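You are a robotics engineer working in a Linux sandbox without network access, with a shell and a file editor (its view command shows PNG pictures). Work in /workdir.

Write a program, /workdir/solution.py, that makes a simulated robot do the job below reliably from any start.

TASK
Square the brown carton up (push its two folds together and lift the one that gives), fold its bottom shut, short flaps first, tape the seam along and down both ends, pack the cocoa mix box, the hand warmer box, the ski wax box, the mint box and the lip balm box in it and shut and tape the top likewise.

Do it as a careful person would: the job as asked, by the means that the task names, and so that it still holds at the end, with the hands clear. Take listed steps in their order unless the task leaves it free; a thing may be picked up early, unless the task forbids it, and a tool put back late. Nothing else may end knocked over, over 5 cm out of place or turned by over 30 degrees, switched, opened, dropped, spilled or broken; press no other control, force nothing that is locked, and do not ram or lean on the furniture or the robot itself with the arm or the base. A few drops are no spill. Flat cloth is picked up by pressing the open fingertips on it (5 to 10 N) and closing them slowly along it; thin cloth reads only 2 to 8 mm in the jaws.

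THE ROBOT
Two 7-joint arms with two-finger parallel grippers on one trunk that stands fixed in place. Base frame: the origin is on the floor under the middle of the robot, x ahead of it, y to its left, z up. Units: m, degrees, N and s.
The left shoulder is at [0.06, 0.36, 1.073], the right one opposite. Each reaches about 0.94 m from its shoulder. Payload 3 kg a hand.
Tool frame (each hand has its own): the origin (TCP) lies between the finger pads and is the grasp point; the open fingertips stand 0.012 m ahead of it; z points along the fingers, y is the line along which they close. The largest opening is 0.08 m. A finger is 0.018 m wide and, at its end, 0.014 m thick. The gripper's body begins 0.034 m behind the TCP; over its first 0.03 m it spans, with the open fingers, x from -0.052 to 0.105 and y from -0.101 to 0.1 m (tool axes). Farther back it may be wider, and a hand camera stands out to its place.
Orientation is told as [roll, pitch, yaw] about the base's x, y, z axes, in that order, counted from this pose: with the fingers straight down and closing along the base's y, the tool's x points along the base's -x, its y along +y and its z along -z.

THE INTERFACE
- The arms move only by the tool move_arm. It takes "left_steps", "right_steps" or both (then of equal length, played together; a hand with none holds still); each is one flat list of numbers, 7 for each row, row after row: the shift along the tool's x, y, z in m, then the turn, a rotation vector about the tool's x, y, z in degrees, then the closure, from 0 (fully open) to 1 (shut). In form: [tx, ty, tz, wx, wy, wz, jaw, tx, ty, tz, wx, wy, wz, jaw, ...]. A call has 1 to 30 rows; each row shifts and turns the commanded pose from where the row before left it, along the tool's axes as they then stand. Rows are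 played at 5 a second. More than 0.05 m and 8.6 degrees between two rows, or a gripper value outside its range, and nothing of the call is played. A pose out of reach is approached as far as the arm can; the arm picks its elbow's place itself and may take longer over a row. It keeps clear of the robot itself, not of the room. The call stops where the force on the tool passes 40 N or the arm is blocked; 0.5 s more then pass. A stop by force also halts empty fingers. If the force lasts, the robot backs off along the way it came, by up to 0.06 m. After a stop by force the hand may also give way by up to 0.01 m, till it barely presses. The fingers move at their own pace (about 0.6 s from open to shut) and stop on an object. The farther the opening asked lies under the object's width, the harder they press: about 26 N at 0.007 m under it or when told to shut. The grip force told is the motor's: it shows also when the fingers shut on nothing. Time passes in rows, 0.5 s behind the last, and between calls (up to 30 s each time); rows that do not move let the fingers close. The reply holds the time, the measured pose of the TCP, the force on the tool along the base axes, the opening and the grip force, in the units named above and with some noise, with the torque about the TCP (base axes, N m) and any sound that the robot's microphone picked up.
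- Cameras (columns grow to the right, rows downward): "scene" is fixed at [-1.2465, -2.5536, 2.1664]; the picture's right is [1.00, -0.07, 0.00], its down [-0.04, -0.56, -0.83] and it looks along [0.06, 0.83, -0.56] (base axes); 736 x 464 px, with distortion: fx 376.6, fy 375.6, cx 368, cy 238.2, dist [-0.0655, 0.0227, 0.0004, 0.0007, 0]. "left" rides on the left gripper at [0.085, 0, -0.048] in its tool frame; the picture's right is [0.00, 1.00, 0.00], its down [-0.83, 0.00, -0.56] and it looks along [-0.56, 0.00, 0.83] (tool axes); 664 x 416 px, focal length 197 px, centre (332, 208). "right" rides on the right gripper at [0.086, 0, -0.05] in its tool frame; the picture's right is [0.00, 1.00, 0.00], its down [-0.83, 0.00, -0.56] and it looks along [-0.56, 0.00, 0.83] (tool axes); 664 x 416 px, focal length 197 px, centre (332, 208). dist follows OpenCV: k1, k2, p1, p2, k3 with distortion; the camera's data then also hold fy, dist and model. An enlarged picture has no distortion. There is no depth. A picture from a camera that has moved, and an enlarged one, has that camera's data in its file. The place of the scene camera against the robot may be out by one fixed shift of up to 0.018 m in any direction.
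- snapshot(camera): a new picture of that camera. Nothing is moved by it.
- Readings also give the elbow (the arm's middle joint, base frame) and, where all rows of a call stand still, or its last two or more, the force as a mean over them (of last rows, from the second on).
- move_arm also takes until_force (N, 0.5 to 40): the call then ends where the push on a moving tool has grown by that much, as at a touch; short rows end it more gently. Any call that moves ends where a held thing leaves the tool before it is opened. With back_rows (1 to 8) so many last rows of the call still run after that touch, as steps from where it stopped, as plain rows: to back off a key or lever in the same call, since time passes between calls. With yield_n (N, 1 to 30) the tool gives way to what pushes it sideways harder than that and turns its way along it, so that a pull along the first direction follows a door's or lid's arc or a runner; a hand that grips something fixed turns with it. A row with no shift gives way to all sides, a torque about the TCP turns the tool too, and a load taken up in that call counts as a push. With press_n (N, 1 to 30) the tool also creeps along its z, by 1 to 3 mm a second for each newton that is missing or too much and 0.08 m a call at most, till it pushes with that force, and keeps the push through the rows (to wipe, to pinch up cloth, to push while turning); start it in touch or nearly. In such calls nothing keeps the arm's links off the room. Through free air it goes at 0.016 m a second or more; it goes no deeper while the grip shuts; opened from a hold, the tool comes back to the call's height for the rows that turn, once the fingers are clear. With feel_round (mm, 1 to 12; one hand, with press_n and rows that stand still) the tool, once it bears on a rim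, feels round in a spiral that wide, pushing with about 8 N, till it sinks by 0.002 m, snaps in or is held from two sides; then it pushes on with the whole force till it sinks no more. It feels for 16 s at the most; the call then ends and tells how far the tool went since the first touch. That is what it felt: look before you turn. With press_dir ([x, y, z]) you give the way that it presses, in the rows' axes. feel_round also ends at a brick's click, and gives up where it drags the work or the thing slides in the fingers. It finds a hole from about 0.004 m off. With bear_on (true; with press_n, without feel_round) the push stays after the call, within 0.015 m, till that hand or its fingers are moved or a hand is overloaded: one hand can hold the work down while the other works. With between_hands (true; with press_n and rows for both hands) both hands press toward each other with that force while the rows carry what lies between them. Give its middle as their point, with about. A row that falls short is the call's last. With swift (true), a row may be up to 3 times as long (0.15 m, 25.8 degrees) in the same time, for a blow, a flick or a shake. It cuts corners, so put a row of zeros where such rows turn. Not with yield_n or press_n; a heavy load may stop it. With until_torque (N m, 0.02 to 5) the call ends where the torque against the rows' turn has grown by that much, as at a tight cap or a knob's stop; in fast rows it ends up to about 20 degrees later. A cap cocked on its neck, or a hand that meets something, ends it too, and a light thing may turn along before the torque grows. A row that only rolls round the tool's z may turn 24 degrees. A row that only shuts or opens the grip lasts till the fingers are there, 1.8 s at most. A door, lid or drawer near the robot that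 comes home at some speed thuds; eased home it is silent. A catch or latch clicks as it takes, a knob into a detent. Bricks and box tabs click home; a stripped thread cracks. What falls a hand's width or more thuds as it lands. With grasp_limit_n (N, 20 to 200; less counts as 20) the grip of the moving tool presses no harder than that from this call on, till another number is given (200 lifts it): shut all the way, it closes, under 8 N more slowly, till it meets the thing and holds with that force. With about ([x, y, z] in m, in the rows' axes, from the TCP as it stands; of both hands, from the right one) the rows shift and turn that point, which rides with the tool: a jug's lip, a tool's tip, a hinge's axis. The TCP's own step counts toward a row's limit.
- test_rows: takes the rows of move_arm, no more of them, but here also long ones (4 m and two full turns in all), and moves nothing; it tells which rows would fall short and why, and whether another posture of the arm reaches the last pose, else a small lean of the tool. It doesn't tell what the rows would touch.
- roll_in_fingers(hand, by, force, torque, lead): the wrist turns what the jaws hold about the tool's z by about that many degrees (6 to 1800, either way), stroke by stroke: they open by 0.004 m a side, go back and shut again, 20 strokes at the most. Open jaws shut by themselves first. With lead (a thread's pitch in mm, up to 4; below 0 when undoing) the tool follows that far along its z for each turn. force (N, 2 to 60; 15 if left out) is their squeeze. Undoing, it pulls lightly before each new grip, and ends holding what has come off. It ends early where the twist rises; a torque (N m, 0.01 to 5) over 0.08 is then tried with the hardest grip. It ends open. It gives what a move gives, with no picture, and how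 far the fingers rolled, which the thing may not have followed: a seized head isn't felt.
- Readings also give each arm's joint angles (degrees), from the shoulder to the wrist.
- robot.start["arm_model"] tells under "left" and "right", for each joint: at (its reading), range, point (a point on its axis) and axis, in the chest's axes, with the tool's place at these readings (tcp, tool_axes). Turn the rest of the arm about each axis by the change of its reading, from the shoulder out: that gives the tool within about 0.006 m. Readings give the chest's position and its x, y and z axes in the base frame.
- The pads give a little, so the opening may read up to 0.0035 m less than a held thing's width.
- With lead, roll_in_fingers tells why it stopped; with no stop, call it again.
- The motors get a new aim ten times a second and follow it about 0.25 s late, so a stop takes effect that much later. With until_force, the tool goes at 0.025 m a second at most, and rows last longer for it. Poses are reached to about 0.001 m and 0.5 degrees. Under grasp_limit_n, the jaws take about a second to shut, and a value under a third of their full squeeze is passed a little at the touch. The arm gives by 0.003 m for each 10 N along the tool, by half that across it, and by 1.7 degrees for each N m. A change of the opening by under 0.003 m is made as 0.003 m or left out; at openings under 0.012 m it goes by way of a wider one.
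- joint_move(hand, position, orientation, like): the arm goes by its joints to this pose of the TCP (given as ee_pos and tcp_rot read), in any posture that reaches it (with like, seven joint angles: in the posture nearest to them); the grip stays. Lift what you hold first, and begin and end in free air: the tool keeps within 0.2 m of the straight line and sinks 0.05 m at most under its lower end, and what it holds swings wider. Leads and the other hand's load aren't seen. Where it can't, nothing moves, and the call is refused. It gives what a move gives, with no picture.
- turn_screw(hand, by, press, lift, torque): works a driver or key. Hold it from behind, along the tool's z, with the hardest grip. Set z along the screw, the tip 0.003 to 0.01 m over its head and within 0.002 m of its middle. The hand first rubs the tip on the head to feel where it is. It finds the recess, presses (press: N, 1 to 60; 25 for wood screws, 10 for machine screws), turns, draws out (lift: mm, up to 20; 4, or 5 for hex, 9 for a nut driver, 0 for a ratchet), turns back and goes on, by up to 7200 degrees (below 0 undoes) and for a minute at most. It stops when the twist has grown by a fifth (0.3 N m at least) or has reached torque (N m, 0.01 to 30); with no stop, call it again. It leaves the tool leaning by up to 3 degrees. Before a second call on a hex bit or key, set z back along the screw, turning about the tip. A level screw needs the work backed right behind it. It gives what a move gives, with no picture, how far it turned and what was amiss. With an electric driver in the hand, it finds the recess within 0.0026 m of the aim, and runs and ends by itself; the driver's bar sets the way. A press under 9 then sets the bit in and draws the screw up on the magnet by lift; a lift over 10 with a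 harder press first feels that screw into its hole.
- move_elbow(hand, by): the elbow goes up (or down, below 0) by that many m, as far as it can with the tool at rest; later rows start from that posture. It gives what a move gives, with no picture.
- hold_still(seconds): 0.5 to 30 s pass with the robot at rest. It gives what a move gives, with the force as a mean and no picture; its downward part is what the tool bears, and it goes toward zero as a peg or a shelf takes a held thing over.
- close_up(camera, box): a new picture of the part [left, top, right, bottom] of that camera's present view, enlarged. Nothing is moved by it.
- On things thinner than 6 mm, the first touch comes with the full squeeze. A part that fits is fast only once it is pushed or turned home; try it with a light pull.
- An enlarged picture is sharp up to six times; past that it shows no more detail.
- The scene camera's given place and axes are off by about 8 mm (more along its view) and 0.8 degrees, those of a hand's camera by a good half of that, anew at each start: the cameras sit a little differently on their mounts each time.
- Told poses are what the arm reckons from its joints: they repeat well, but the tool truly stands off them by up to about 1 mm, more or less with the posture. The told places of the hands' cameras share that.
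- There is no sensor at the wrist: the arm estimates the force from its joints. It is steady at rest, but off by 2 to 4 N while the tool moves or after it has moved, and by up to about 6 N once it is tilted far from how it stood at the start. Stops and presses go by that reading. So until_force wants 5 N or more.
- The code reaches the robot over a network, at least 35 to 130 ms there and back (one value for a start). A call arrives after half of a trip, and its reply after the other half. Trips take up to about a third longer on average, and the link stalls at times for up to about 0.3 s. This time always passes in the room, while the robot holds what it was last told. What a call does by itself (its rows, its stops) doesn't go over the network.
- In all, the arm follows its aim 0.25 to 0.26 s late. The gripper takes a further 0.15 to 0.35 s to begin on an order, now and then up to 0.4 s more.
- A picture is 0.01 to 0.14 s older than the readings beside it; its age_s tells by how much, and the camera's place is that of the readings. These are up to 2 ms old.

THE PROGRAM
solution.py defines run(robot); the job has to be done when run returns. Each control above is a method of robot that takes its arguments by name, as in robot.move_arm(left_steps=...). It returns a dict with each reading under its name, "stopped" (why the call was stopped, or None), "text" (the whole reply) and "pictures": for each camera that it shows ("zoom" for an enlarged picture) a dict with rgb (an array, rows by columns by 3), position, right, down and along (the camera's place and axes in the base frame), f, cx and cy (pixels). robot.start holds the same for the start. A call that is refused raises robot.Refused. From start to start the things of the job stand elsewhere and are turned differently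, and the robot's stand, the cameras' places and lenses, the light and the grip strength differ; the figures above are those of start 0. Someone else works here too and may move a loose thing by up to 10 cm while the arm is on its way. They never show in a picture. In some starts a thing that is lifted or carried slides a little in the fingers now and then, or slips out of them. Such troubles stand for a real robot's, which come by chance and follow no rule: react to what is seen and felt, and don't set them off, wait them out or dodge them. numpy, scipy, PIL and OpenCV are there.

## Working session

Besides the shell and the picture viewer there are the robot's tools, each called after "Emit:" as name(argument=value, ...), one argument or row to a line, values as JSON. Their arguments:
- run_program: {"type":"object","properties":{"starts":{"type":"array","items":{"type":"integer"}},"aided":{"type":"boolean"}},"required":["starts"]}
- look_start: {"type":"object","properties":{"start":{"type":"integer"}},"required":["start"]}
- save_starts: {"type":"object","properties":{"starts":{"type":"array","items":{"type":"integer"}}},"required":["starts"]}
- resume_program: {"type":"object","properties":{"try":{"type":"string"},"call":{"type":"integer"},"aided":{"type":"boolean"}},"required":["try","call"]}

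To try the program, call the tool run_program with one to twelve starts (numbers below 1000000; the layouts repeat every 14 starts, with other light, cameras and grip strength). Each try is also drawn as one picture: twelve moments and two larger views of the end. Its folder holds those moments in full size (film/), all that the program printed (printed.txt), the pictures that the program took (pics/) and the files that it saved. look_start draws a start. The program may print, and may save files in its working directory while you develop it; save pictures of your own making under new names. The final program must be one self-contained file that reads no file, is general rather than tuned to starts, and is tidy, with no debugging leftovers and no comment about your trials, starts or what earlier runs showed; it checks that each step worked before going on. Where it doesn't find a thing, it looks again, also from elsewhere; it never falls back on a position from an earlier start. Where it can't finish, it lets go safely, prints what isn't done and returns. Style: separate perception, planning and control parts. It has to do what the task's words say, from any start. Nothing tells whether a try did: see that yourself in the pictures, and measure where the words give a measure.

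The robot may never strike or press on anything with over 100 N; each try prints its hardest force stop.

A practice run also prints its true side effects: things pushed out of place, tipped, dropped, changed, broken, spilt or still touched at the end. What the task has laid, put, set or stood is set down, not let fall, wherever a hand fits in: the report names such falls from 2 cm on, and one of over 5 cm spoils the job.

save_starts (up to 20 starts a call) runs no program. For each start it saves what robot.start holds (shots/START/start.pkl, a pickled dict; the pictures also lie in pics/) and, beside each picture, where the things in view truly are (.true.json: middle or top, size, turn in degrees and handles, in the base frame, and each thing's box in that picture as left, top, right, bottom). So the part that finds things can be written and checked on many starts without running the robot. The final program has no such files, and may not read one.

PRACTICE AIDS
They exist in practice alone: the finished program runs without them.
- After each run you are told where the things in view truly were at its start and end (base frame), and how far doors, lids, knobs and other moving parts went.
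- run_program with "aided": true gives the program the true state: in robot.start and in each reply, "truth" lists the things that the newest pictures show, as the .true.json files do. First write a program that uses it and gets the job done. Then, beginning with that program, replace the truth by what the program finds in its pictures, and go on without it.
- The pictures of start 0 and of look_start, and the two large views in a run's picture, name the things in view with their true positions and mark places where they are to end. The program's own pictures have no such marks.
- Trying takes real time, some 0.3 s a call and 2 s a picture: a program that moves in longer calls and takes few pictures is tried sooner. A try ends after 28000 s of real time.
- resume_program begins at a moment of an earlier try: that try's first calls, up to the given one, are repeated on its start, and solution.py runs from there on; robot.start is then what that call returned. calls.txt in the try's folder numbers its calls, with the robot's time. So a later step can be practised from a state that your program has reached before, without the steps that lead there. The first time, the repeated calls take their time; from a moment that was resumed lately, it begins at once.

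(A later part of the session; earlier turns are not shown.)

```bash
cd /workdir; ls runs | tail -5; wc -l src/*; cat dev/overlay_exp.py; grep -n "" runs/080_start30/log.txt | cut -c1-220 | head -120
```

```text
078_start37
078_start40
078_start41
079_start30
080_start30
   160 src/1_geometry.py
   217 src/2_shapes.py
   482 src/3_perception.py
   729 src/4_planning.py
   122 src/5_control.py
   666 src/6_job.py
  2376 total

def exp_far(s):
    arms=s.arms; c0=s.scene.carton
    keys=to_far_wall(); s.guide(keys[:1],0.03); s.see_held(s.eyes.look('left')); s.guide(keys,0.012)
    for yaw,slope in ((-4,106),(4,106),(0,112),(0,118),(-4,118),(4,118),(0,106)):
        piv=c0.middle@Pose(SEAM_END*X); s.scene.carton=replace(c0,pose=piv@level(yaw=yaw)@piv.inverse()@c0.pose)
        log('PROBE',yaw,slope); arms.heard=[]
        try:
            s.guide([(keys[1][0],-TAPE_DOWN,slope),(keys[-1][0],-TAPE_DOWN,slope)],0.008)
            along=keys[-1][0]-s.press_roller(-X,6.5,0.022)-0.001
            for h in (-0.036,-0.026,-0.016,-0.006): s.guide([(along,h,slope)]*4,0.004)
            s.guide([(keys[1][0],-0.006,slope)],0.008)
        except Trouble as t: log('TROUBLE',t)
    raise SystemExit
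Job.tape_far_wall=exp_far
1:== tape the bottom (call 132, t 0)
2:  133 t306.8 park>travel r[560,-400,1079]F[-2,0,-2]w80.0 q[-4,-8,-1,127,0,61,-5] bB39 fB42 lB88 rB88 [681,12,866]164/90
3:  134 t309.2 approach>travel l[584,-40,1033]F[3,-2,1]w79.6 q[24,12,11,121,-57,17,69] bB39 fB42 lB88 rB88 [681,12,866]164/90
4:   see there [135]: True  
5:  136 t310.2 approach_carton>approach l[584,-39,1033]F[3,-1,1]w79.6 q[24,11,11,121,-57,17,69] bB39 fB42 l wall88 lB88 rB88 [681,12,866]164/90
6:  137 t314.9 tape>lay_strip l[584,-40,934]F[-1,1,17]w53.6 q[30,22,3,117,-83,12,96]  [681,12,866]164/90
7:  138 t316.7 lay_strip>travel r[565,-279,1090]F[-1,0,-1]w80.0 q[2,-6,3,123,14,65,7]  [681,12,866]164/90
8:   see carton [139, 140]: standing[659,-61,740] yaw-16.1 skew-3.2 [92,92,92,89,0,0,0,0] ag0.79  
9:  141 t320.6 approach>travel r[795,-480,843]F[-2,-1,-1]w48.0 q[-5,45,-4,90,5,31,0]  [681,12,866]164/90
10:   see gun [142]: tape gun[964,-550,769] yaw-11.5 tilt0 ag0.78  
11:  143 t321.5 take_gun>approach r[796,-481,843]F[-2,-1,0]w48.0 q[-5,45,-4,90,5,31,0]  [681,12,866]164/90
12:  144 t324.5 lay_strip>take_gun r[796,-482,768]F[-2,-1,0]w28.0 q[-6,54,-4,87,5,25,0]  [681,12,866]164/90
13:  145 t326.4 lay_strip>take_gun r[808,-484,769]F[-3,0,-1]w28.0 q[-6,56,-4,83,5,27,0]  [681,12,866]164/90
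14:  146 t329.6 lay_strip>take_gun r[809,-483,760]F[-3,0,6]w28.0 q[-6,57,-4,82,5,28,0]  [681,12,866]164/90
15:  147 t330.4 lay_strip>take_gun r[809,-483,760]F[-3,0,4]w28.0 q[-6,57,-4,82,5,28,0]  [681,12,866]164/90
16:  148 t331.5 take_hold>grip r[809,-484,760]F[-2,0,4]w22.0 q[-6,57,-4,82,5,27,-1]  [681,12,866]164/90
17:  149 t332.6 is_holding>wait   [681,12,866]164/90
18:  150 t334.3 take_gun>take_hold r[808,-484,807]F[-1,-1,-5]w22.0 q[-6,51,-4,85,5,30,-1]  [681,12,866]164/90
19:  151 t335.0 tape>lay_strip l[584,-40,934]F[-3,3,17]w53.6 q[30,22,4,117,-83,12,95]  [681,12,866]164/90
20:  152 t340.1 lay_strip>travel r[669,-211,1071]F[-2,0,-3]w22.0 q[-8,18,9,102,52,77,25]  [681,12,866]164/90
21:  153 t342.6 exp_far>guide r[843,-104,1125]F[-2,-1,-6]w22.0 q[0,42,13,70,76,60,79]  [681,12,866]164/90
22:   see held [154]: tape gun[793,-107,957] yaw-172.0 tilt88 ag0.87 moved[0,-1,7][-1,-2,0]  
23:  155 t345.5 exp_far>guide r[863,-109,1027]F[-2,0,-6]w22.0 q[-1,54,14,63,78,62,83]  [681,12,866]164/90
24:PROBE -4 106
25:  156 t346.7 exp_far>guide r[862,-116,1028]F[-1,-1,-6]w22.0 q[-2,51,15,68,81,57,80]  [681,12,866]164/90
26:  157 t348.1 press_roller>press r[860,-116,1029]F[-2,-1,-5]w22.0 q[-2,50,15,69,81,57,80]  [681,12,866]164/90
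27:  158 t349.4 press_roller>press r[858,-115,1028]F[-2,-1,-5]w22.0 q[-2,50,15,70,81,57,80]  [681,12,866]164/90
28:  159 t350.8 press_roller>press r[857,-114,1028]F[-1,0,-5]w22.0 q[-2,50,15,70,81,57,80]  [681,12,866]164/90
29:  160 t352.2 press_roller>press r[855,-114,1028]F[1,0,-6]w22.0 q[-2,49,15,71,82,57,79]  [681,12,866]164/90
30:  161 t353.5 press_roller>press r[853,-113,1028]F[1,-2,-6]w22.0 q[-2,49,15,71,82,56,78]  [681,12,866]164/90
31:  162 t354.9 press_roller>press r[852,-113,1028]F[2,-2,-4]w22.0 q[-2,48,15,72,82,56,78]  [681,12,866]164/90 heard: rip
32:  163 t356.6 exp_far>guide r[851,-113,1039]F[1,0,-8]w22.0 q[-2,47,15,72,82,56,79]  [681,12,866]164/90
33:  164 t358.4 exp_far>guide r[851,-113,1048]F[3,-1,-5]w22.0 q[-2,47,15,72,81,56,80]  [681,12,866]164/90
34:  165 t360.2 exp_far>guide r[851,-113,1058]F[1,-2,-6]w22.0 q[-2,46,15,72,81,57,81]  [681,12,866]164/90
35:  166 t361.9 exp_far>guide r[851,-112,1068]F[1,0,-5]w22.0 q[-2,45,15,72,81,57,82]  [681,12,866]164/90
36:  167 t363.1 exp_far>guide r[867,-118,1069]F[-3,1,-5]w22.0 q[-2,49,14,66,79,58,85]  [681,12,866]164/90
37:PROBE 4 106
38:  168 t365.2 exp_far>guide r[864,-103,1028]F[-2,-2,-6]w22.0 q[-1,58,14,57,74,66,86]  [681,12,866]164/90
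39:  169 t366.6 press_roller>press r[863,-102,1028]F[-2,0,-6]w22.0 q[-1,57,14,58,74,66,85]  [681,12,866]164/90
40:  170 t367.9 press_roller>press r[860,-102,1028]F[-2,-1,-7]w22.0 q[-1,56,14,59,75,65,85]  [681,12,866]164/90
41:  171 t369.3 press_roller>press r[859,-102,1028]F[-2,0,-6]w22.0 q[-1,56,15,60,75,65,84]  [681,12,866]164/90
42:  172 t370.7 press_roller>press r[857,-102,1028]F[-1,0,-5]w22.0 q[-1,55,15,60,75,65,84]  [681,12,866]164/90
43:  173 t372.1 press_roller>press r[856,-101,1029]F[2,-2,-6]w22.0 q[-2,55,15,61,75,65,83]  [681,12,866]164/90
44:  174 t373.5 press_roller>press r[854,-101,1029]F[2,0,-5]w22.0 q[-2,54,15,62,75,64,83]  [681,12,866]164/90
45:  175 t374.9 press_roller>press r[852,-101,1029]F[2,0,-6]w22.0 q[-2,54,15,63,75,64,82]  [681,12,866]164/90
46:  176 t376.2 press_roller>press r[850,-101,1028]F[2,-2,-7]w22.4 q[-2,53,15,64,76,64,82]  [681,12,866]164/90
47:  177 t377.6 press_roller>press r[848,-100,1029]F[2,-2,-6]w22.8 q[-2,53,15,65,76,64,81]  [681,12,866]164/90
48:  178 t379.0 press_roller>press r[847,-100,1029]F[2,-2,-6]w22.8 q[-2,52,15,65,76,64,81]  [681,12,866]164/90
49:  179 t380.3 press_roller>press r[845,-100,1028]F[2,-1,-4]w23.2 q[-2,52,15,66,76,64,81]  [681,12,866]164/90
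50:  180 t382.1 exp_far>guide r[844,-100,1039]F[3,-2,-6]w23.2 q[-2,51,15,66,76,64,82]  [681,12,866]164/90
51:  181 t383.8 exp_far>guide r[843,-99,1048]F[3,-3,-6]w23.2 q[-2,50,15,67,76,64,82]  [681,12,866]164/90
52:  182 t385.6 exp_far>guide r[843,-99,1059]F[2,-1,-7]w23.2 q[-1,49,13,66,77,65,83]  [681,12,866]164/90
53:  183 t387.4 exp_far>guide r[843,-99,1068]F[2,-2,-6]w23.2 q[-1,49,13,66,77,65,84]  [681,12,866]164/90
54:  184 t388.7 exp_far>guide r[871,-104,1068]F[-2,-1,-6]w22.0 q[0,57,12,52,74,68,91]  [681,12,866]164/90
55:PROBE 0 112
56:  185 t390.9 exp_far>guide r[879,-114,1020]F[0,-1,-6]w22.0 q[0,60,12,54,76,64,92]  [681,12,866]164/90
57:  186 t392.2 press_roller>press r[877,-114,1019]F[-2,-1,-5]w22.0 q[0,59,12,54,76,64,92]  [681,12,866]164/90
58:  187 t393.6 press_roller>press r[875,-113,1020]F[-1,-2,-5]w22.0 q[0,59,13,56,76,64,91]  [681,12,866]164/90
59:  188 t395.0 press_roller>press r[874,-113,1019]F[-1,-2,-6]w22.0 q[0,58,13,56,76,64,91]  [681,12,866]164/90
60:  189 t396.3 press_roller>press r[871,-112,1020]F[1,-1,-6]w22.0 q[-1,58,13,58,77,64,90]  [681,12,866]164/90
61:  190 t397.7 press_roller>press r[870,-112,1019]F[4,-1,-6]w22.0 q[-1,57,13,58,77,64,89]  [681,12,866]164/90
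62:  191 t399.1 press_roller>press r[868,-112,1021]F[2,-2,-6]w22.0 q[-1,56,13,59,77,64,89]  [681,12,866]164/90
63:  192 t400.4 press_roller>press r[866,-112,1020]F[4,-2,-5]w22.4 q[-1,56,13,60,77,63,89]  [681,12,866]164/90
64:  193 t401.8 press_roller>press r[865,-111,1020]F[4,-2,-4]w22.4 q[-1,56,13,61,77,63,88]  [681,12,866]164/90
65:  194 t403.1 press_roller>press r[863,-111,1020]F[4,-2,-5]w22.4 q[-1,55,13,62,78,63,88]  [681,12,866]164/90
66:  195 t404.5 press_roller>press r[861,-110,1021]F[4,-2,-4]w22.8 q[-1,54,14,63,78,63,87]  [681,12,866]164/90
67:  196 t405.9 press_roller>press r[859,-109,1020]F[3,-2,-5]w23.2 q[-1,54,14,64,78,63,87]  [681,12,866]164/90
68:  197 t407.7 exp_far>guide r[858,-109,1030]F[2,-1,-7]w23.2 q[-1,53,14,64,78,63,88]  [681,12,866]164/90
69:  198 t409.4 exp_far>guide r[858,-109,1039]F[2,-1,-6]w23.2 q[-1,52,14,64,78,63,88]  [681,12,866]164/90
70:  199 t411.2 exp_far>guide r[857,-109,1050]F[2,0,-5]w23.2 q[-1,51,14,64,77,63,89]  [681,12,866]164/90
71:  200 t412.9 exp_far>guide r[857,-109,1059]F[1,-1,-5]w23.2 q[-1,51,14,64,77,63,90]  [681,12,866]164/90
72:  201 t414.3 exp_far>guide r[884,-116,1059]F[-1,0,-5]w22.0 q[0,59,12,50,74,66,97]  [681,12,866]164/90
73:PROBE 0 118
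74:  202 t416.6 exp_far>guide r[893,-119,1008]F[0,-1,-5]w22.0 q[0,68,12,41,73,67,102]  [681,12,866]164/90
75:  203 t417.9 press_roller>press r[891,-118,1009]F[-2,0,-4]w22.0 q[0,67,13,43,73,67,102]  [681,12,866]164/90
76:  204 t419.3 press_roller>press r[889,-117,1009]F[-1,0,-3]w22.0 q[0,66,13,45,74,67,101]  [681,12,866]164/90
77:  205 t420.7 press_roller>press r[888,-116,1009]F[-1,-2,-5]w22.0 q[0,65,13,46,74,66,100]  [681,12,866]164/90
78:  206 t422.0 press_roller>press r[886,-116,1008]F[1,-2,-4]w22.0 q[0,64,13,48,74,66,99]  [681,12,866]164/90
79:  207 t423.4 press_roller>press r[884,-116,1009]F[3,-2,-6]w22.0 q[0,64,13,49,74,66,98]  [681,12,866]164/90
80:  208 t424.7 press_roller>press r[882,-116,1009]F[3,-2,-4]w22.0 q[-1,63,13,50,75,66,98]  [681,12,866]164/90
81:  209 t426.1 press_roller>press r[880,-115,1009]F[3,-3,-6]w22.4 q[-1,62,14,52,75,65,97]  [681,12,866]164/90
82:  210 t427.5 press_roller>press r[879,-115,1009]F[3,-4,-5]w22.4 q[-1,62,14,52,75,65,97]  [681,12,866]164/90
83:  211 t428.8 press_roller>press r[877,-114,1009]F[1,-2,-6]w22.8 q[-1,61,14,53,75,65,96]  [681,12,866]164/90
84:  212 t430.2 press_roller>press r[875,-114,1009]F[3,-2,-4]w23.2 q[-1,60,14,55,75,65,96]  [681,12,866]164/90
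85:  213 t431.6 press_roller>press r[873,-112,1009]F[3,-1,-5]w23.6 q[-1,60,14,56,76,64,95]  [681,12,866]164/90
86:  214 t433.3 exp_far>guide r[872,-112,1019]F[4,-3,-4]w23.6 q[-1,58,14,56,75,64,96]  [681,12,866]164/90
87:  215 t435.1 exp_far>guide r[871,-112,1028]F[3,-1,-6]w23.6 q[-1,58,14,57,75,65,96]  [681,12,866]164/90
88:  216 t436.8 exp_far>guide r[872,-112,1038]F[1,-2,-4]w23.6 q[-1,57,14,56,75,65,98]  [681,12,866]164/90
89:  217 t438.6 exp_far>guide r[872,-112,1049]F[1,-1,-6]w23.6 q[-1,56,14,56,75,65,98]  [681,12,866]164/90
90:  218 t440.1 exp_far>guide r[899,-120,1049]F[-2,0,-6]w22.0 q[1,69,12,34,71,69,108]  [681,12,866]164/90
91:PROBE -4 118
92:  219 t442.1 exp_far>guide r[891,-126,1009]F[-2,-1,-5]w22.0 q[-2,62,14,52,75,62,98]  [681,12,866]164/90
93:  220 t443.5 press_roller>press r[890,-126,1008]F[-1,0,-5]w22.0 q[-2,62,14,52,75,62,98]  [681,12,866]164/90
94:  221 t444.9 press_roller>press r[887,-126,1008]F[-2,0,-6]w22.0 q[-2,61,15,54,76,62,97]  [681,12,866]164/90
95:  222 t446.2 press_roller>press r[886,-125,1008]F[-1,-1,-6]w22.0 q[-2,60,15,55,76,62,97]  [681,12,866]164/90
96:  223 t447.6 press_roller>press r[884,-125,1009]F[1,-2,-6]w22.0 q[-2,60,15,56,76,61,96]  [681,12,866]164/90
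97:  224 t448.9 press_roller>press r[884,-124,1009]F[1,-1,-5]w22.0 q[-2,60,15,56,76,61,96]  [681,12,866]164/90
98:  225 t450.3 press_roller>press r[881,-124,1009]F[2,-3,-5]w22.4 q[-2,59,15,57,76,61,95]  [681,12,866]164/90
99:  226 t451.7 press_roller>press r[880,-123,1008]F[4,-2,-5]w22.4 q[-2,58,15,58,77,61,94]  [681,12,866]164/90
100:  227 t453.0 press_roller>press r[878,-122,1009]F[3,-2,-4]w22.8 q[-2,58,15,59,77,61,94]  [681,12,866]164/90
101:  228 t454.4 press_roller>press r[875,-122,1009]F[2,-2,-5]w23.2 q[-3,57,16,60,77,60,94]  [681,12,866]164/90
102:  229 t455.7 press_roller>press r[873,-121,1009]F[1,-1,-4]w23.2 q[-1,57,13,61,80,61,93]  [681,12,866]164/90
103:  230 t457.1 press_roller>press r[872,-120,1009]F[2,-3,-4]w23.6 q[-1,56,13,62,80,61,93]  [681,12,866]164/90
104:  231 t458.9 exp_far>guide r[871,-119,1018]F[3,-1,-4]w23.6 q[-1,55,13,62,80,61,93]  [681,12,866]164/90
105:  232 t460.6 exp_far>guide r[870,-119,1028]F[2,-1,-5]w23.6 q[-1,54,13,62,79,61,94]  [681,12,866]164/90
106:  233 t462.4 exp_far>guide r[870,-119,1038]F[3,-1,-5]w24.0 q[-1,53,13,62,79,61,95]  [681,12,866]164/90
107:  234 t464.2 exp_far>guide r[870,-119,1048]F[1,-3,-5]w24.0 q[-1,53,13,62,79,61,96]  [681,12,866]164/90 heard: rip
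108:  235 t465.7 exp_far>guide r[897,-129,1049]F[-2,0,-4]w22.0 q[0,61,12,48,76,64,103]  [681,12,866]164/90
109:PROBE 4 118
110:  236 t467.2 exp_far>guide r[899,-117,1024]F[-2,-1,-5]w22.0 q[2,78,13,22,69,71,112]  [681,12,866]164/90 right hand out of reach, approached as far as the arm can: row 4 (row 4: the arm is stretched; short by 0.003 m 
111:TROUBLE the right arm cannot reach a pose
112:PROBE 0 106
113:  237 t468.9 exp_far>guide r[866,-111,1029]F[0,-1,-5]w22.0 q[-4,55,19,62,74,60,84]  [681,12,866]164/90 heard: snap
114:  238 t470.3 press_roller>press r[863,-110,1029]F[0,0,-7]w22.0 q[-4,54,19,63,74,59,84]  [681,12,866]164/90
115:  239 t471.6 press_roller>press r[862,-110,1029]F[0,0,-5]w22.0 q[-4,54,20,64,74,59,83]  [682,12,866]164/90
116:  240 t473.0 press_roller>press r[860,-109,1030]F[0,-1,-6]w22.0 q[-4,53,20,65,74,59,83]  [682,12,866]164/90
117:  241 t474.4 press_roller>press r[858,-109,1029]F[-1,-1,-5]w22.0 q[-5,53,20,65,74,59,83]  [682,12,866]164/90
118:  242 t475.7 press_roller>press r[856,-109,1029]F[1,-2,-4]w22.0 q[-5,52,20,66,75,59,82]  [682,12,866]164/90
119:  243 t477.1 press_roller>press r[855,-108,1030]F[2,-2,-4]w22.0 q[-5,52,20,67,75,58,81]  [682,12,866]164/90
120:  244 t478.5 press_roller>press r[853,-108,1029]F[3,-2,-7]w22.0 q[-5,52,20,68,75,58,81]  [682,12,866]164/90
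```

```bash
cd /workdir; sed -n 121,140p runs/080_start30/log.txt | cut -c1-200; cat src/6_job.py
```

```text
  245 t479.8 press_roller>press r[851,-107,1030]F[3,-3,-6]w22.4 q[-5,51,20,68,75,58,80]  [682,12,866]164/90
  246 t481.2 press_roller>press r[849,-107,1030]F[3,-3,-5]w22.4 q[-5,51,20,69,75,58,80]  [682,12,866]164/90
  247 t482.6 press_roller>press r[847,-106,1029]F[3,-2,-5]w22.8 q[-5,50,20,70,76,58,80]  [682,12,866]164/90
  248 t483.9 press_roller>press r[846,-105,1029]F[3,-1,-5]w23.2 q[-5,50,20,70,76,58,80]  [682,12,866]164/90
  249 t485.7 exp_far>guide r[845,-106,1039]F[2,-3,-5]w23.2 q[-6,49,21,71,76,58,80]  [682,12,866]164/90
  250 t487.5 exp_far>guide r[844,-106,1049]F[3,-2,-4]w23.2 q[-6,48,20,71,75,58,81]  [682,12,866]164/90
  251 t489.2 exp_far>guide r[844,-106,1059]F[2,-2,-6]w23.2 q[-6,48,20,71,75,58,82]  [682,12,866]164/90
  252 t491.0 exp_far>guide r[845,-106,1069]F[2,-1,-5]w23.2 q[-6,47,20,71,75,58,83]  [682,12,866]164/90
  253 t492.4 exp_far>guide r[870,-113,1069]F[-3,-2,-6]w22.0 q[-4,53,19,60,72,60,88]  [682,12,866]164/90
END call 253 t 492.4 real 260 cpu 2
# ======================================================================================
# The job
# ======================================================================================

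TRIES = 5


class Job:
    """The steps of the work. Each looks first, acts, and checks what came of it."""

    def __init__(self, robot):
        self.arms = Arms(robot)
        self.eyes = Eyes(robot, self.arms)
        self.scene = None
        self.surveyed = False
        self.held = None  # a hand, and the thing that it holds with its pose in the tool frame
        self.held_gap = None
        self.gun_home = None  # where the tape gun was taken from, until it is back
        self.strip_laid = False  # by the sound of it, until the tape has been looked at

    def steps(self):
        def shutting(end):
            return [(f"fold the short {end} flaps", self.fold_short),
                    (f"fold the long {end} flaps", self.fold_long),
                    (f"tape the {end}", self.tape),
                    (f"put the tape gun back from the {end}", self.return_gun)]

        return [("find the things", self.survey),
                ("make room for the carton", self.make_room),
                ("square the carton up", self.square),
                ("stand the carton bottom up", lambda: self.turn_over("standing")),
                ("spread the long bottom flaps", self.spread),
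                *shutting("bottom"),
                ("tip the carton on its end", lambda: self.turn_over("lying")),
                ("stand the carton upright", lambda: self.turn_over("standing")),
                ("make room for packing", self.make_room),
                ("spread the long top flaps", self.spread),
                *[(f"pack the {name}", lambda name=name: self.pack(name)) for name in GOODS],
                *shutting("top")]

    # ---- Getting about ----

    def travel(self, goals, step=0.036):
        for hand in goals:
            self.arms.resync(hand)
        load = self.held[1] if self.held and self.held[0] in goals else None
        twists = {hand: self.arms.twist(hand) for hand in goals}
        self.arms.move(transit(self.scene, self.arms.aim, twists, goals, load), step, 8)

    def park(self, *hands):
        goals = {hand: parked(hand, self.scene.table) for hand in hands}
        if any(self.arms.aim[hand].apart(goal)[0] > 0.01 for hand, goal in goals.items()):
            self.travel(goals)

    def unwind(self):
        holding = self.held[0] if self.held else None
        for hand in SIDE:
            if hand != holding and self.arms.is_wound_up(hand):
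                self.park(hand)
                self.arms.unwind(hand)

    def approach(self, plan, update):
        """Brings hands to the start of a plan, and looks from there. Plans anew for as long
        as that shows the work to lie elsewhere. Gives the rest of the paths."""
        paths = plan()
        for _ in range(5):
            self.travel({hand: path[0] for hand, path in paths.items()})
            update(self.eyes.look(*paths))
            paths = plan()
            if all(np.less(self.arms.aim[hand].apart(path[0]), (0.015, 8)).all()
                   for hand, path in paths.items()):
                self.arms.move(part(paths, 0, 1))
                return part(paths, 1)
        raise Trouble("the work does not stay where it is seen")

    def approach_carton(self, plan):
        """The plan is for the carton as seen last. If it is not there, it is looked for."""
        is_sure = False

        def update(views):
            nonlocal is_sure
            if self.held:
                self.see_held(views)
            if not (is_sure or is_there(self.past_held(views), self.scene)):
                before = self.scene.carton
                is_sure = is_same_place(self.see_carton(), before)

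        return self.approach(lambda: plan(self.scene.carton), update)

    # ---- Holding ----

    def take_hold(self, hand, thing, width, force):
        """Shuts the jaws on a thing, checks their gap, and lifts it."""
        self.held, self.held_gap = (hand, thing), width
        self.arms.grip(hand, 0.0, grasp_limit_n=force)
        if not self.is_holding():
            self.let_go(min(width + 2 * PICK_PLAY, FULL_GAP), 0.06)
            raise Trouble(f"the {thing.name} is not in the fingers")
        self.arms.move({hand: [self.arms.aim[hand] + 0.05 * Z]}, 0.012)

    def is_holding(self):
        self.arms.wait(0.5)
        return -0.006 < self.arms.pose(self.held[0]).gap - self.held_gap < 0.009

    def let_go(self, gap, rise):
        hand = self.held[0]
        self.arms.grip(hand, gap)
        self.held = None
        self.arms.move({hand: [self.arms.aim[hand] + rise * Z]}, 0.015)

    # ---- Looking ----

    def survey(self):
        """Finds the things, the table's height and the true places of the hands' cameras."""
        arms = self.arms
        height = max(SHOULDER[2], *(arms.pose(hand).p[2] for hand in SIDE))
        arms.move({hand: [arms.aim[hand] + (height - arms.aim[hand].p[2]) * Z,
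                          Pose((0.6, WORK_PLACE[1] + 0.24 * side, SHOULDER[2]), tool(), FULL_GAP)]
                   for hand, side in SIDE.items()}, 0.036, 8)
        self.scene, self.eyes.mounts = Scene(USUAL_TABLE), {hand: Pose() for hand in SIDE}
        views = self.eyes.look(*SIDE)
        carton = self.search("carton", lambda views: find_flat_carton(views, USUAL_TABLE), views)
        self.scene = Scene(carton.pose.p[2], carton)
        for yaw in (-25, 50, 120):
            above = {hand: Pose((0, 0.16 * side, 0.26), tool(-side * yaw, 10), FULL_GAP)
                     for hand, side in SIDE.items()}
            self.travel({hand: carton.pose @ pose for hand, pose in above.items()})
            views += self.eyes.look(*SIDE)
        self.scene, self.eyes.mounts = calibrated(views, self.scene)
        self.see_gun(views)
        for name in GOODS:
            self.see_box(name, views)
        self.scene, self.eyes.mounts = calibrated(views, self.scene, self.feel_table())
        with suppress(Trouble):  # the job can be done without it
            self.scene.leaflet = self.search(
                Leaflet.name, lambda views: find_leaflet(views, self.scene.table), views)
        self.surveyed = True

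    def feel_table(self):
        """The table's height, by a light touch at a free spot near the carton."""
        scene = self.scene
        spots = [Pose((x, y, scene.table + TIP), tool(), 0.0)
                 for x in np.arange(0.58, 0.8, 0.04) for y in np.arange(-0.44, 0.37, 0.04)]
        blocks = scene.blocks()
        spot = max(spots, key=lambda pose: clearance(hand_points(pose), blocks))
        hand = hand_for(spot.p)
        self.travel({hand: spot + 0.05 * Z})
        self.arms.move({hand: [spot + 0.015 * Z]})
        if not self.arms.move({hand: [spot + -0.02 * Z]}, 0.0012, until_force=6):
            raise Trouble("the table is not felt where it is seen")
        table = self.arms.pose(hand).p[2] - TIP - 0.0005
        self.arms.move({hand: [spot + 0.05 * Z]}, 0.02)
        return table

    def search(self, name, find, views=()):
        """What a finder makes of these views, or else of views from ever other places."""
        found = find(views) if views else None
        views = []
        for goals in lookouts(self.scene):
            if found:
                break
            if self.held:
                goals[self.held[0]] = goals[self.held[0]].with_gap(None)
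            self.travel(goals)
            views += self.past_held(self.eyes.look(*SIDE))
            found = find(views)
        if not found:
            raise Trouble(f"the {name} is not seen")
        return found

    def expect(self, carton):
        """What the carton is about to become. Until it is seen again, it may also be as it was."""
        self.scene.instead.append(self.scene.carton)
        self.scene.carton = carton

    def see_carton(self, bends=()):
        scene = self.scene
        scene.carton = self.search("carton", lambda views: find_carton(views, scene, bends))
        scene.instead = []
        return scene.carton

    def see_box(self, name, views):
        scene = self.scene
        scene.loose[name] = self.search(name, lambda views: find_box(views, name, scene), views)
        inside = Box(name, scene.carton.pose.inverse() @ scene.loose[name].pose)
        if scene.carton.is_open() and is_inside(inside):
            scene.packed[name] = inside
            del scene.loose[name]

    def see_gun(self, views):
        self.scene.gun = self.search("tape gun", lambda views: find_gun(views, self.scene), views)

    def see_all(self, bends=()):
        self.see_carton(bends)
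        self.park(*SIDE)
        views = self.eyes.look(*SIDE)
        self.see_gun(views)
        for name in list(self.scene.loose):
            with suppress(Trouble):  # it may lie under the gun, and is looked for again in its turn
                self.see_box(name, views)

    def past_held(self, views):
        """New views, knowing that a held thing hides part of them."""
        if self.held is None:
            return views
        hand, thing = self.held
        blocks = [block.placed(self.arms.pose(hand)) for block in thing.blocks()]
        return [view.behind(blocks) for view in views]

    def see_held(self, views):
        """Measures how the held thing sits in the fingers."""
        hand, thing = self.held
        pose = self.arms.pose(hand)
        seen = find_held(views, replace(thing, pose=pose @ thing.pose), pose)
        if seen is None:
            raise Trouble(f"the {thing.name} is not seen in the hand")
        self.held = hand, replace(seen, pose=pose.inverse() @ seen.pose)

    # ---- Boxes on the table ----

    def make_room(self):
        """Moves the boxes that are in the way, or could not be grasped later, to better places."""
        scene = self.scene
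        for _ in range(12):
            room = needed_room(scene)
            futures = {name: packing_scene(scene, name) for name in GOODS}

            def is_clear(box, margin=0.012):
                return clearance(room, box.blocks()) > margin

            def is_good(box, margin=0.012):
                return is_clear(box, margin) and grasp_to_pack(
                    futures[box.name], box, usual_grips()[box.name], margin)

            boxes = sorted(scene.loose.values(), key=lambda box: -box.pose.p[0])
            in_the_way = [box.name for box in boxes if not is_clear(box, 0.005)]
            awkward = [box.name for box in boxes if not is_good(box, 0.005)]
            if not (any(self.shift(name, is_good) for name in awkward)
                    or any(self.shift(name, is_clear) for name in in_the_way)):
                break
        if in_the_way:
            raise Trouble(f"the {in_the_way[0]} is in the way")

    def shift(self, name, is_good):
        """Brings a box one move nearer to lying flat at a good place, if there is a way."""
        scene, box = self.scene, self.scene.loose[name]

        def can_grasp(box):
            return any(any_grasps(scene, box))

        if toppling(scene, box):
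            hand, way = self.approach_box(name, lambda box: toppling(scene, box), itemgetter(0))
            self.push_over(hand, way)
            self.see_box(name, self.eyes.look(hand))
        elif grasp_to_move(scene, box, is_good):
            self.take_box(name, lambda box: grasp_to_move(scene, box, is_good))
            self.lay_box_down(is_good)
        elif not can_grasp(box) and dragging(scene, box, can_grasp):
            hand, (start, end) = self.approach_box(
                name, lambda box: dragging(scene, box, can_grasp), itemgetter(0))
            self.drag(hand, start, end, force=8)
            scene.loose[name] = Box(name, scene.loose[name].pose + (end.p - start.p))
            self.see_box(name, self.eyes.look(hand))
        else:
            return False
        return True

    def approach_box(self, name, plan, first_pose):
        """Brings the nearer hand over a box. Gives that hand, and the plan for the box."""
        plans = []

        def paths():
            box = self.scene.loose[name]
            plans.append((hand_for(box.pose.p), plan(box)))
            hand, result = plans[-1]
            if result is None:
                raise Trouble(f"the {name} cannot be handled where it lies")
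            self.park(*(other for other in SIDE if other != hand))
            return {hand: [first_pose(result) + 0.07 * Z]}

        self.approach(paths, lambda views: self.see_box(name, views))
        return plans[-1]

    def push_over(self, hand, way):
        self.arms.move({hand: way[:1]}, 0.01)
        self.arms.move({hand: way[1:]}, 0.005)
        self.arms.move({hand: [way[-1] + 0.1 * Z]}, 0.02)

    def drag(self, hand, start, end, force):
        arms = self.arms
        arms.move({hand: [start + 0.004 * Z]}, 0.01, until_force=8)
        down = dict(press_n=force, press_dir=(-Z @ start.R).tolist())
        arms.move({hand: [arms.aim[hand]] * 6}, **down)
        is_borne = arms.aim[hand].p[2] > start.p[2] - 0.01
        if is_borne:
            arms.move({hand: [arms.aim[hand]] * 4 + [arms.aim[hand] @ start.inverse() @ end]},
                      0.007, 2, **down)
        arms.move({hand: [arms.aim[hand] + 0.09 * Z]}, 0.015)
        if not is_borne:
            raise Trouble("nothing is felt under the fingers")

    def take_box(self, name, plan):
        arms = self.arms
        hand, (grasp, held) = self.approach_box(name, plan, itemgetter(0))
        arms.move({hand: [grasp]}, 0.01)
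        self.scene.loose[name] = Box(name, grasp @ held.pose)
        self.take_hold(hand, held, np.abs(held.pose.R[1]) @ held.size, force=20)

    def lay_box_down(self, is_good):
        hand, box = self.held
        old = self.scene.loose[box.name].pose

        def plan():
            release = (laying_down(self.scene, hand, self.held[1], old, is_good)
                       or laying_down(self.scene, hand, self.held[1], old, lambda box: True))
< truncated lines 326-333 >
...np.greater(release.apart(self.arms.aim[hand]), (0.05, 25)).any():
            self.travel({hand: release.with_gap(0.0) + 0.04 * Z})
        self.arms.move({hand: [release.with_gap(0.0) + up * Z for up in (0.04, 0.001)]}, 0.007)
        self.scene.loose[box.name] = Box(box.name, release @ self.held[1].pose)
        self.let_go(release.gap, 0.08)
        self.see_box(box.name, self.eyes.look(hand))

    # ---- The carton ----

    def bring_in_reach(self):
        for _ in range(3):
            self.make_room()
            moved = place_to_square(self.scene.carton)
            if moved is self.scene.carton:
                return
            self.park(*SIDE)
            (hand, way), = self.approach_carton(lambda carton: sliding(self.scene, moved)).items()
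            self.expect(moved)
            self.drag(hand, *way, force=10)
            self.see_all()
        raise Trouble("the carton does not come within reach")

    def square(self):
        arms = self.arms
        if self.scene.carton.stance == "flat":
            self.bring_in_reach()
            beside = self.approach_carton(lambda carton: part(squaring(carton)[0][0], 0, 2))
            arms.move(beside, 0.012)
            (together, over, back, leave), squared = squaring(self.scene.carton)
            self.expect(replace(self.scene.carton, skew=70))
            self.expect(squared)
            arms.move(part(together, 2), 0.002)
            arms.move(over, 0.012, 8)
            arms.wait(10)  # card keeps more of a fold that is held for a while
            arms.move(back, 0.012, 8)
            arms.move(leave, 0.012)
        if self.see_carton().stance != "lying" or abs(self.scene.carton.skew) > 25:
            raise Trouble("the carton has not stayed square")

    def carry(self, plan):
        self.make_room()
        self.approach_carton(lambda carton: plan(carton)[0][0][0])
        stages, result = plan(self.scene.carton)
        self.expect(result)
        for paths, step in stages[1:]:
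            self.arms.move(paths, step)
        self.see_carton()

    def turn_over(self, stance):
        if self.scene.carton.stance != stance:
            self.carry(turning_over)
        if self.scene.carton.stance != stance:
            raise Trouble("the carton has not turned over")

    def centre(self):
        """Only at the work place are both ends of the carton within reach."""
        for _ in range(2):
            off = self.scene.carton.pose.apart(work_pose(self.scene.table))
            if np.greater(off, (0.011, 2.5)).any():
                self.carry(centring)

    def spread(self):
        self.centre()
        paths = self.approach_carton(spreading)
        self.expect(self.scene.carton.bent(LONG_FLAPS, SPREAD))
        self.arms.move(part(paths, 0, -1))
        self.arms.wait(10)
        self.arms.move(part(paths, -1), 0.02)
        if self.see_carton(LONG_FLAPS).flaps[LONG_FLAPS].max() > -45:
            raise Trouble("the long flaps have not stayed spread")

    def fold_short(self):
        paths = self.approach_carton(folding_short)
        self.expect(self.scene.carton.bent(SHORT_FLAPS, 60))
        self.arms.move(part(paths, 0, 1), 0.012)
        self.arms.move(part(paths, 1, -1), 0.006)
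        self.arms.wait(12)
        self.arms.move(part(paths, -1), 0.02)
        if self.see_carton(SHORT_FLAPS).flaps[SHORT_FLAPS].min() < 50:
            raise Trouble("the short flaps have not stayed folded")

    def fold_long(self):
        """The short flaps are held down until the first long flap lies on them."""
        arms = self.arms
        self.park("left")
        hold = self.approach_carton(holding_short)
        arms.move(part(hold, 0, 1))
        carton, folds = self.scene.carton, {}
        for hand, number in zip(SIDE, LONG_FLAPS):
            folds.update(folding_long(carton, hand))
            self.travel({hand: folds[hand][0]})
            arms.move({hand: folds[hand][1:-1]})
            self.expect(self.scene.carton.bent([number, *SHORT_FLAPS], (42, 87, 87)))
            if hand == "left":
                arms.move(part(hold, 1), 0.02)
        arms.wait(10)
        arms.move(part(folds, -1), 0.015)
        if self.see_carton(LONG_FLAPS).flaps[LONG_FLAPS].min() < 28:
            raise Trouble("the long flaps have not stayed folded")

    # ---- Taping ----

    def tape(self):
        if not self.strip_laid:
            self.lay_strip()
        scene, carton = self.scene, self.scene.carton
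        for aside in (0, 0.12):
            self.travel({"left": carton_viewpoints(carton)["left"] + -aside * Y})
            views = self.eyes.look("left")
            scene.carton = find_carton(views, replace(scene, instead=[])) or carton
            if is_taped(views[0], scene.carton):
                scene.instead, self.strip_laid = [], False
                return
        self.strip_laid = False
        raise Trouble("the tape is not seen on the seam")

    def lay_strip(self):
        """The left hand holds the flaps shut while the right one draws the gun over them.
        Tape rips as it is laid, and snaps where it ends."""
        arms, scene = self.arms, self.scene
        self.ready_gun()
        self.centre()
        self.park("right")
        arms.move(self.approach_carton(holding_seam), 0.006)
        self.expect(scene.carton.bent(LONG_FLAPS + SHORT_FLAPS, 90))
        self.travel({"right": carton_viewpoints(scene.carton)["right"] + -0.06 * Y})
        carton = scene.carton = find_carton(self.eyes.look(*SIDE), scene) or scene.carton
        self.take_gun()
        arms.move(part(holding_seam(carton), -1), 0.004)
        self.travel({"right": self.gun_hand(GUN_READY)})
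        far, seam, near = [arms.sounds_of(stroke)
                           for stroke in (self.tape_far_wall, self.tape_seam, self.tape_near_wall)]
        self.strip_laid = (all("rip" in sounds for sounds in (far, seam, near))
                           and "snap" not in far[-1:] + seam + near[:1])
        self.guide(from_near_wall(), 0.025)
        arms.move(part(holding_beside_seam(carton), 5), 0.015)
        if not self.strip_laid:
            raise Trouble("the tape was not heard to go on in one piece")

    def gun_hand(self, key):
        return gun_at(self.scene.carton, *key) @ self.held[1].pose.inverse()

    def guide(self, keys, step):
        self.arms.move({"right": [self.gun_hand(key) for key in keys]}, step, 6)

    def press_roller(self, direction, force, most, sound="rip"):
        """Feels forward until the tape is heard. Gives how far it went."""
        return self.arms.press("right", self.scene.carton.pose.R @ direction, force, most, sound)

    def tape_far_wall(self):
        keys = to_far_wall()
        self.guide(keys[:1], 0.03)
        self.see_held(self.eyes.look("left"))  # the handle blinds the right hand's camera
        self.guide(keys, 0.012)
        touch = keys[-1][0] - self.press_roller(-X, 5.5, 0.026)
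        for along in touch - (0.003, 0.007, 0.011):  # harder, if no tape is heard to go on
            self.guide([(along, up - TAPE_DOWN, FAR_SLOPE) for up in (0, 0.006)], 0.003)
            self.guide([(along - 0.002, -0.004, FAR_SLOPE)], 0.005)
            if self.arms.heard.count("rip") > 1:
                return
            self.guide([(along + 0.004, -TAPE_DOWN, FAR_SLOPE)], 0.005)
        self.guide(keys[::-1], 0.012)
        raise Trouble("the tape does not go on the far wall")

    def tape_seam(self):
        """Halfway along, the left hand gets out of the gun's way."""
        beside, keys = holding_beside_seam(self.scene.carton), over_far_edge()
        self.guide(keys, 0.005)
        far_half, near_half = along_seam(keys[-1][1] - self.press_roller(-Z, 8, 0.016) - 0.0005)
        self.guide(far_half, 0.006)
        self.arms.move(part(beside, 0, 1), 0.01)
        self.arms.move(part(beside, 1, 4), 0.03, 8)
        self.arms.move(part(beside, 4, 5), 0.005)
        self.guide(near_half, 0.007)

    def tape_near_wall(self):
        along, height, slope = along_seam(0)[1][-1]
        along += self.press_roller(X, 7, 0.016) + 0.0015
        self.guide([(along, height, slope), (along + 0.0015, -TAPE_DOWN, slope)], 0.005)
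        self.guide([(along, -TAPE_DOWN, CUTTING_SLOPE)], 0.012)
        if "snap" not in self.arms.heard:
            self.press_roller(X, 5, 0.02, "snap")

    def ready_gun(self):
        """A gun that has fallen is brought to lie so that it can be taken."""
        scene = self.scene
        for _ in range(7):
            if can_take(scene, scene.gun):
                return
            self.gun_home = self.gun_home or scene.gun.pose
            self.park("left")
            hand = hand_for(scene.gun.bulk().pose.p)
            if toppling(scene, scene.gun):
                self.push_over(hand, self.approach_gun(hand, toppling))
            elif hoisting(scene, scene.gun):
                self.swing_gun_over(*self.approach_gun("right", hoisting))
            else:
                start, end = self.approach_gun(hand, fetching)
                self.drag(hand, start, end, force=14)
                scene.gun = Gun(scene.gun.pose + (end.p - start.p))
            self.see_all()
        raise Trouble("the tape gun does not lie so that it can be taken")

    def approach_gun(self, hand, plan):
        """Brings a hand over the first pose of the plan for the gun, and gives that plan."""
        def paths():
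            poses = plan(self.scene, self.scene.gun)
            if poses is None:
                raise Trouble("the tape gun cannot be handled where it lies")
            return {hand: [poses[0] + 0.08 * Z]}

        self.approach(paths, self.see_gun)
        return plan(self.scene, self.scene.gun)

    def swing_gun_over(self, pinch, hanging):
        arms, scene = self.arms, self.scene
        way = unhoisting(scene, self.gun_home, np.sign(pinch.R[:, 1] @ scene.gun.pose.R[:, 1]))
        arms.move({"right": [pinch]}, 0.01)
        arms.grip("right", 0.0, grasp_limit_n=20)
        try:
            if abs(arms.pose("right").gap - HANDLE.size[1]) > 0.006:
                raise Trouble("the tape gun is not in the fingers")
            arms.move({"right": [hanging]}, 0.015)
            self.travel({"right": way[0]}, step=0.015)
            arms.move({"right": way}, 0.012)
        finally:
            arms.grip("right", pinch.gap)
        arms.move({"right": [arms.aim["right"] + 0.08 * Z]}, 0.015)

    def take_gun(self):
        arms = self.arms
        paths = self.approach(lambda: taking_gun(self.scene.gun), self.see_gun)
        arms.move(part(paths, 0, 2), 0.012)
        arms.move(part(paths, 2, 3), 0.002)
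        arms.move(part(paths, 3), 0.001, until_force=10)
        arms.move({"right": [arms.aim["right"] + 0.0015 * Z]})
        self.gun_home = self.gun_home or self.scene.gun.pose
        sunk = arms.pose("right").p[2] - self.scene.gun.pose.p[2] - GUN_GRIP.p[2]
        self.take_hold("right", Gun((GUN_GRIP + sunk * Z).inverse()), HANDLE.size[1], force=200)

    def return_gun(self):
        if self.gun_home is None:
            return
        arms = self.arms
        if self.held is None:
            self.ready_gun()
            self.take_gun()
        down = self.gun_home @ self.held[1].pose.inverse()
        self.travel({"right": down + 0.05 * Z})
        arms.move({"right": [down + 0.015 * Z]})
        if arms.move({"right": [down]}, 0.002, until_force=8):
            arms.move({"right": [arms.aim["right"] + 0.001 * Z]})
        self.scene.gun = Gun(self.gun_home)
        self.let_go(0.048, 0.08)
        self.see_gun(self.eyes.look("right"))
        if np.greater(self.scene.gun.pose.apart(self.gun_home), (0.025, 12)).any():
            raise Trouble("the tape gun does not lie where it belongs")
        self.gun_home = None

    # ---- Packing ----

    def pack(self, name):
        arms, scene = self.arms, self.scene
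        if name in scene.packed:
            return
        slot, grips = slot_and_grips(scene.packed, name)
        for _ in range(4):
            if grasp_to_pack(scene, scene.loose[name], grips):
                break
            self.shift(name, lambda box: grasp_to_pack(scene, box, grips, 0.012))
        self.take_box(name, lambda box: grasp_to_pack(scene, box, grips))
        hand, box = self.held

        def plan(carton):
            release = setting_down(scene.packed, slot, self.held[1])[0]
            if release is None:
                raise Trouble(f"the {name} cannot be lowered into the carton as it is held")
            release = carton.pose @ release.with_gap(0.0)
            return {hand: [release + 0.14 * Z, release + 0.03 * Z, release]}

        paths = self.approach_carton(plan)
        arms.move(part(paths, 0, 1), 0.012)
        arms.move(part(paths, 1), 0.004)
        scene.loose[name] = Box(name, scene.carton.pose @ slot + box.size[2] / 2 * Z)
        self.let_go(box.size[1] + RELEASE_PLAY, 0.13)
        self.see_box(name, self.eyes.look(hand))
        if name not in scene.packed:
            raise Trouble(f"the {name} does not lie well in the carton")

    # ---- After a trouble ----

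    def draw_off(self):
        """Takes the hands off the work, and puts down what they hold."""
        arms, scene = self.arms, self.scene
        scene.missed = arms.missed
        if self.held and not self.is_holding():
            self.held = None
        for hand in ("right", "left"):  # tape that is still on the gun must not lift the carton
            arms.resync(hand)
            for pose, step in zip(rising(hand, arms.aim[hand], scene.table), (0.005, 0.02)):
                with suppress(Trouble):
                    arms.move({hand: [pose]}, step)
            if arms.is_overstretched(hand):
                arms.unwind(hand)
        if self.held and isinstance(self.held[1], Gun):
            self.return_gun()
        elif self.held:
            self.lay_box_down(lambda box: True)

    def recover(self):
        self.draw_off()
        self.see_all(LONG_FLAPS + SHORT_FLAPS)

    def attempt(self, what, step):
        """Tells if a step was done, in at most a few tries."""
        for tries in range(TRIES):
            try:
                if self.surveyed:
                    if tries:
                        self.recover()
                    self.unwind()
                step()
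                return True
            except Trouble as trouble:
                print(f"Trying to {what}: {trouble}.")
        return False

    def give_up(self):
        for _ in range(TRIES if self.scene else 0):
            with suppress(Trouble):
                self.draw_off()
                self.park(*SIDE)
                return


def run(robot):
    job = Job(robot)
    steps = job.steps()
    for index, (what, step) in enumerate(steps):
        if not job.attempt(what, step):
            job.give_up()
            print("Not done: " + "; ".join(what for what, _ in steps[index:]) + ".")
            return
    job.attempt("take the hands away", lambda: job.park(*SIDE))
```

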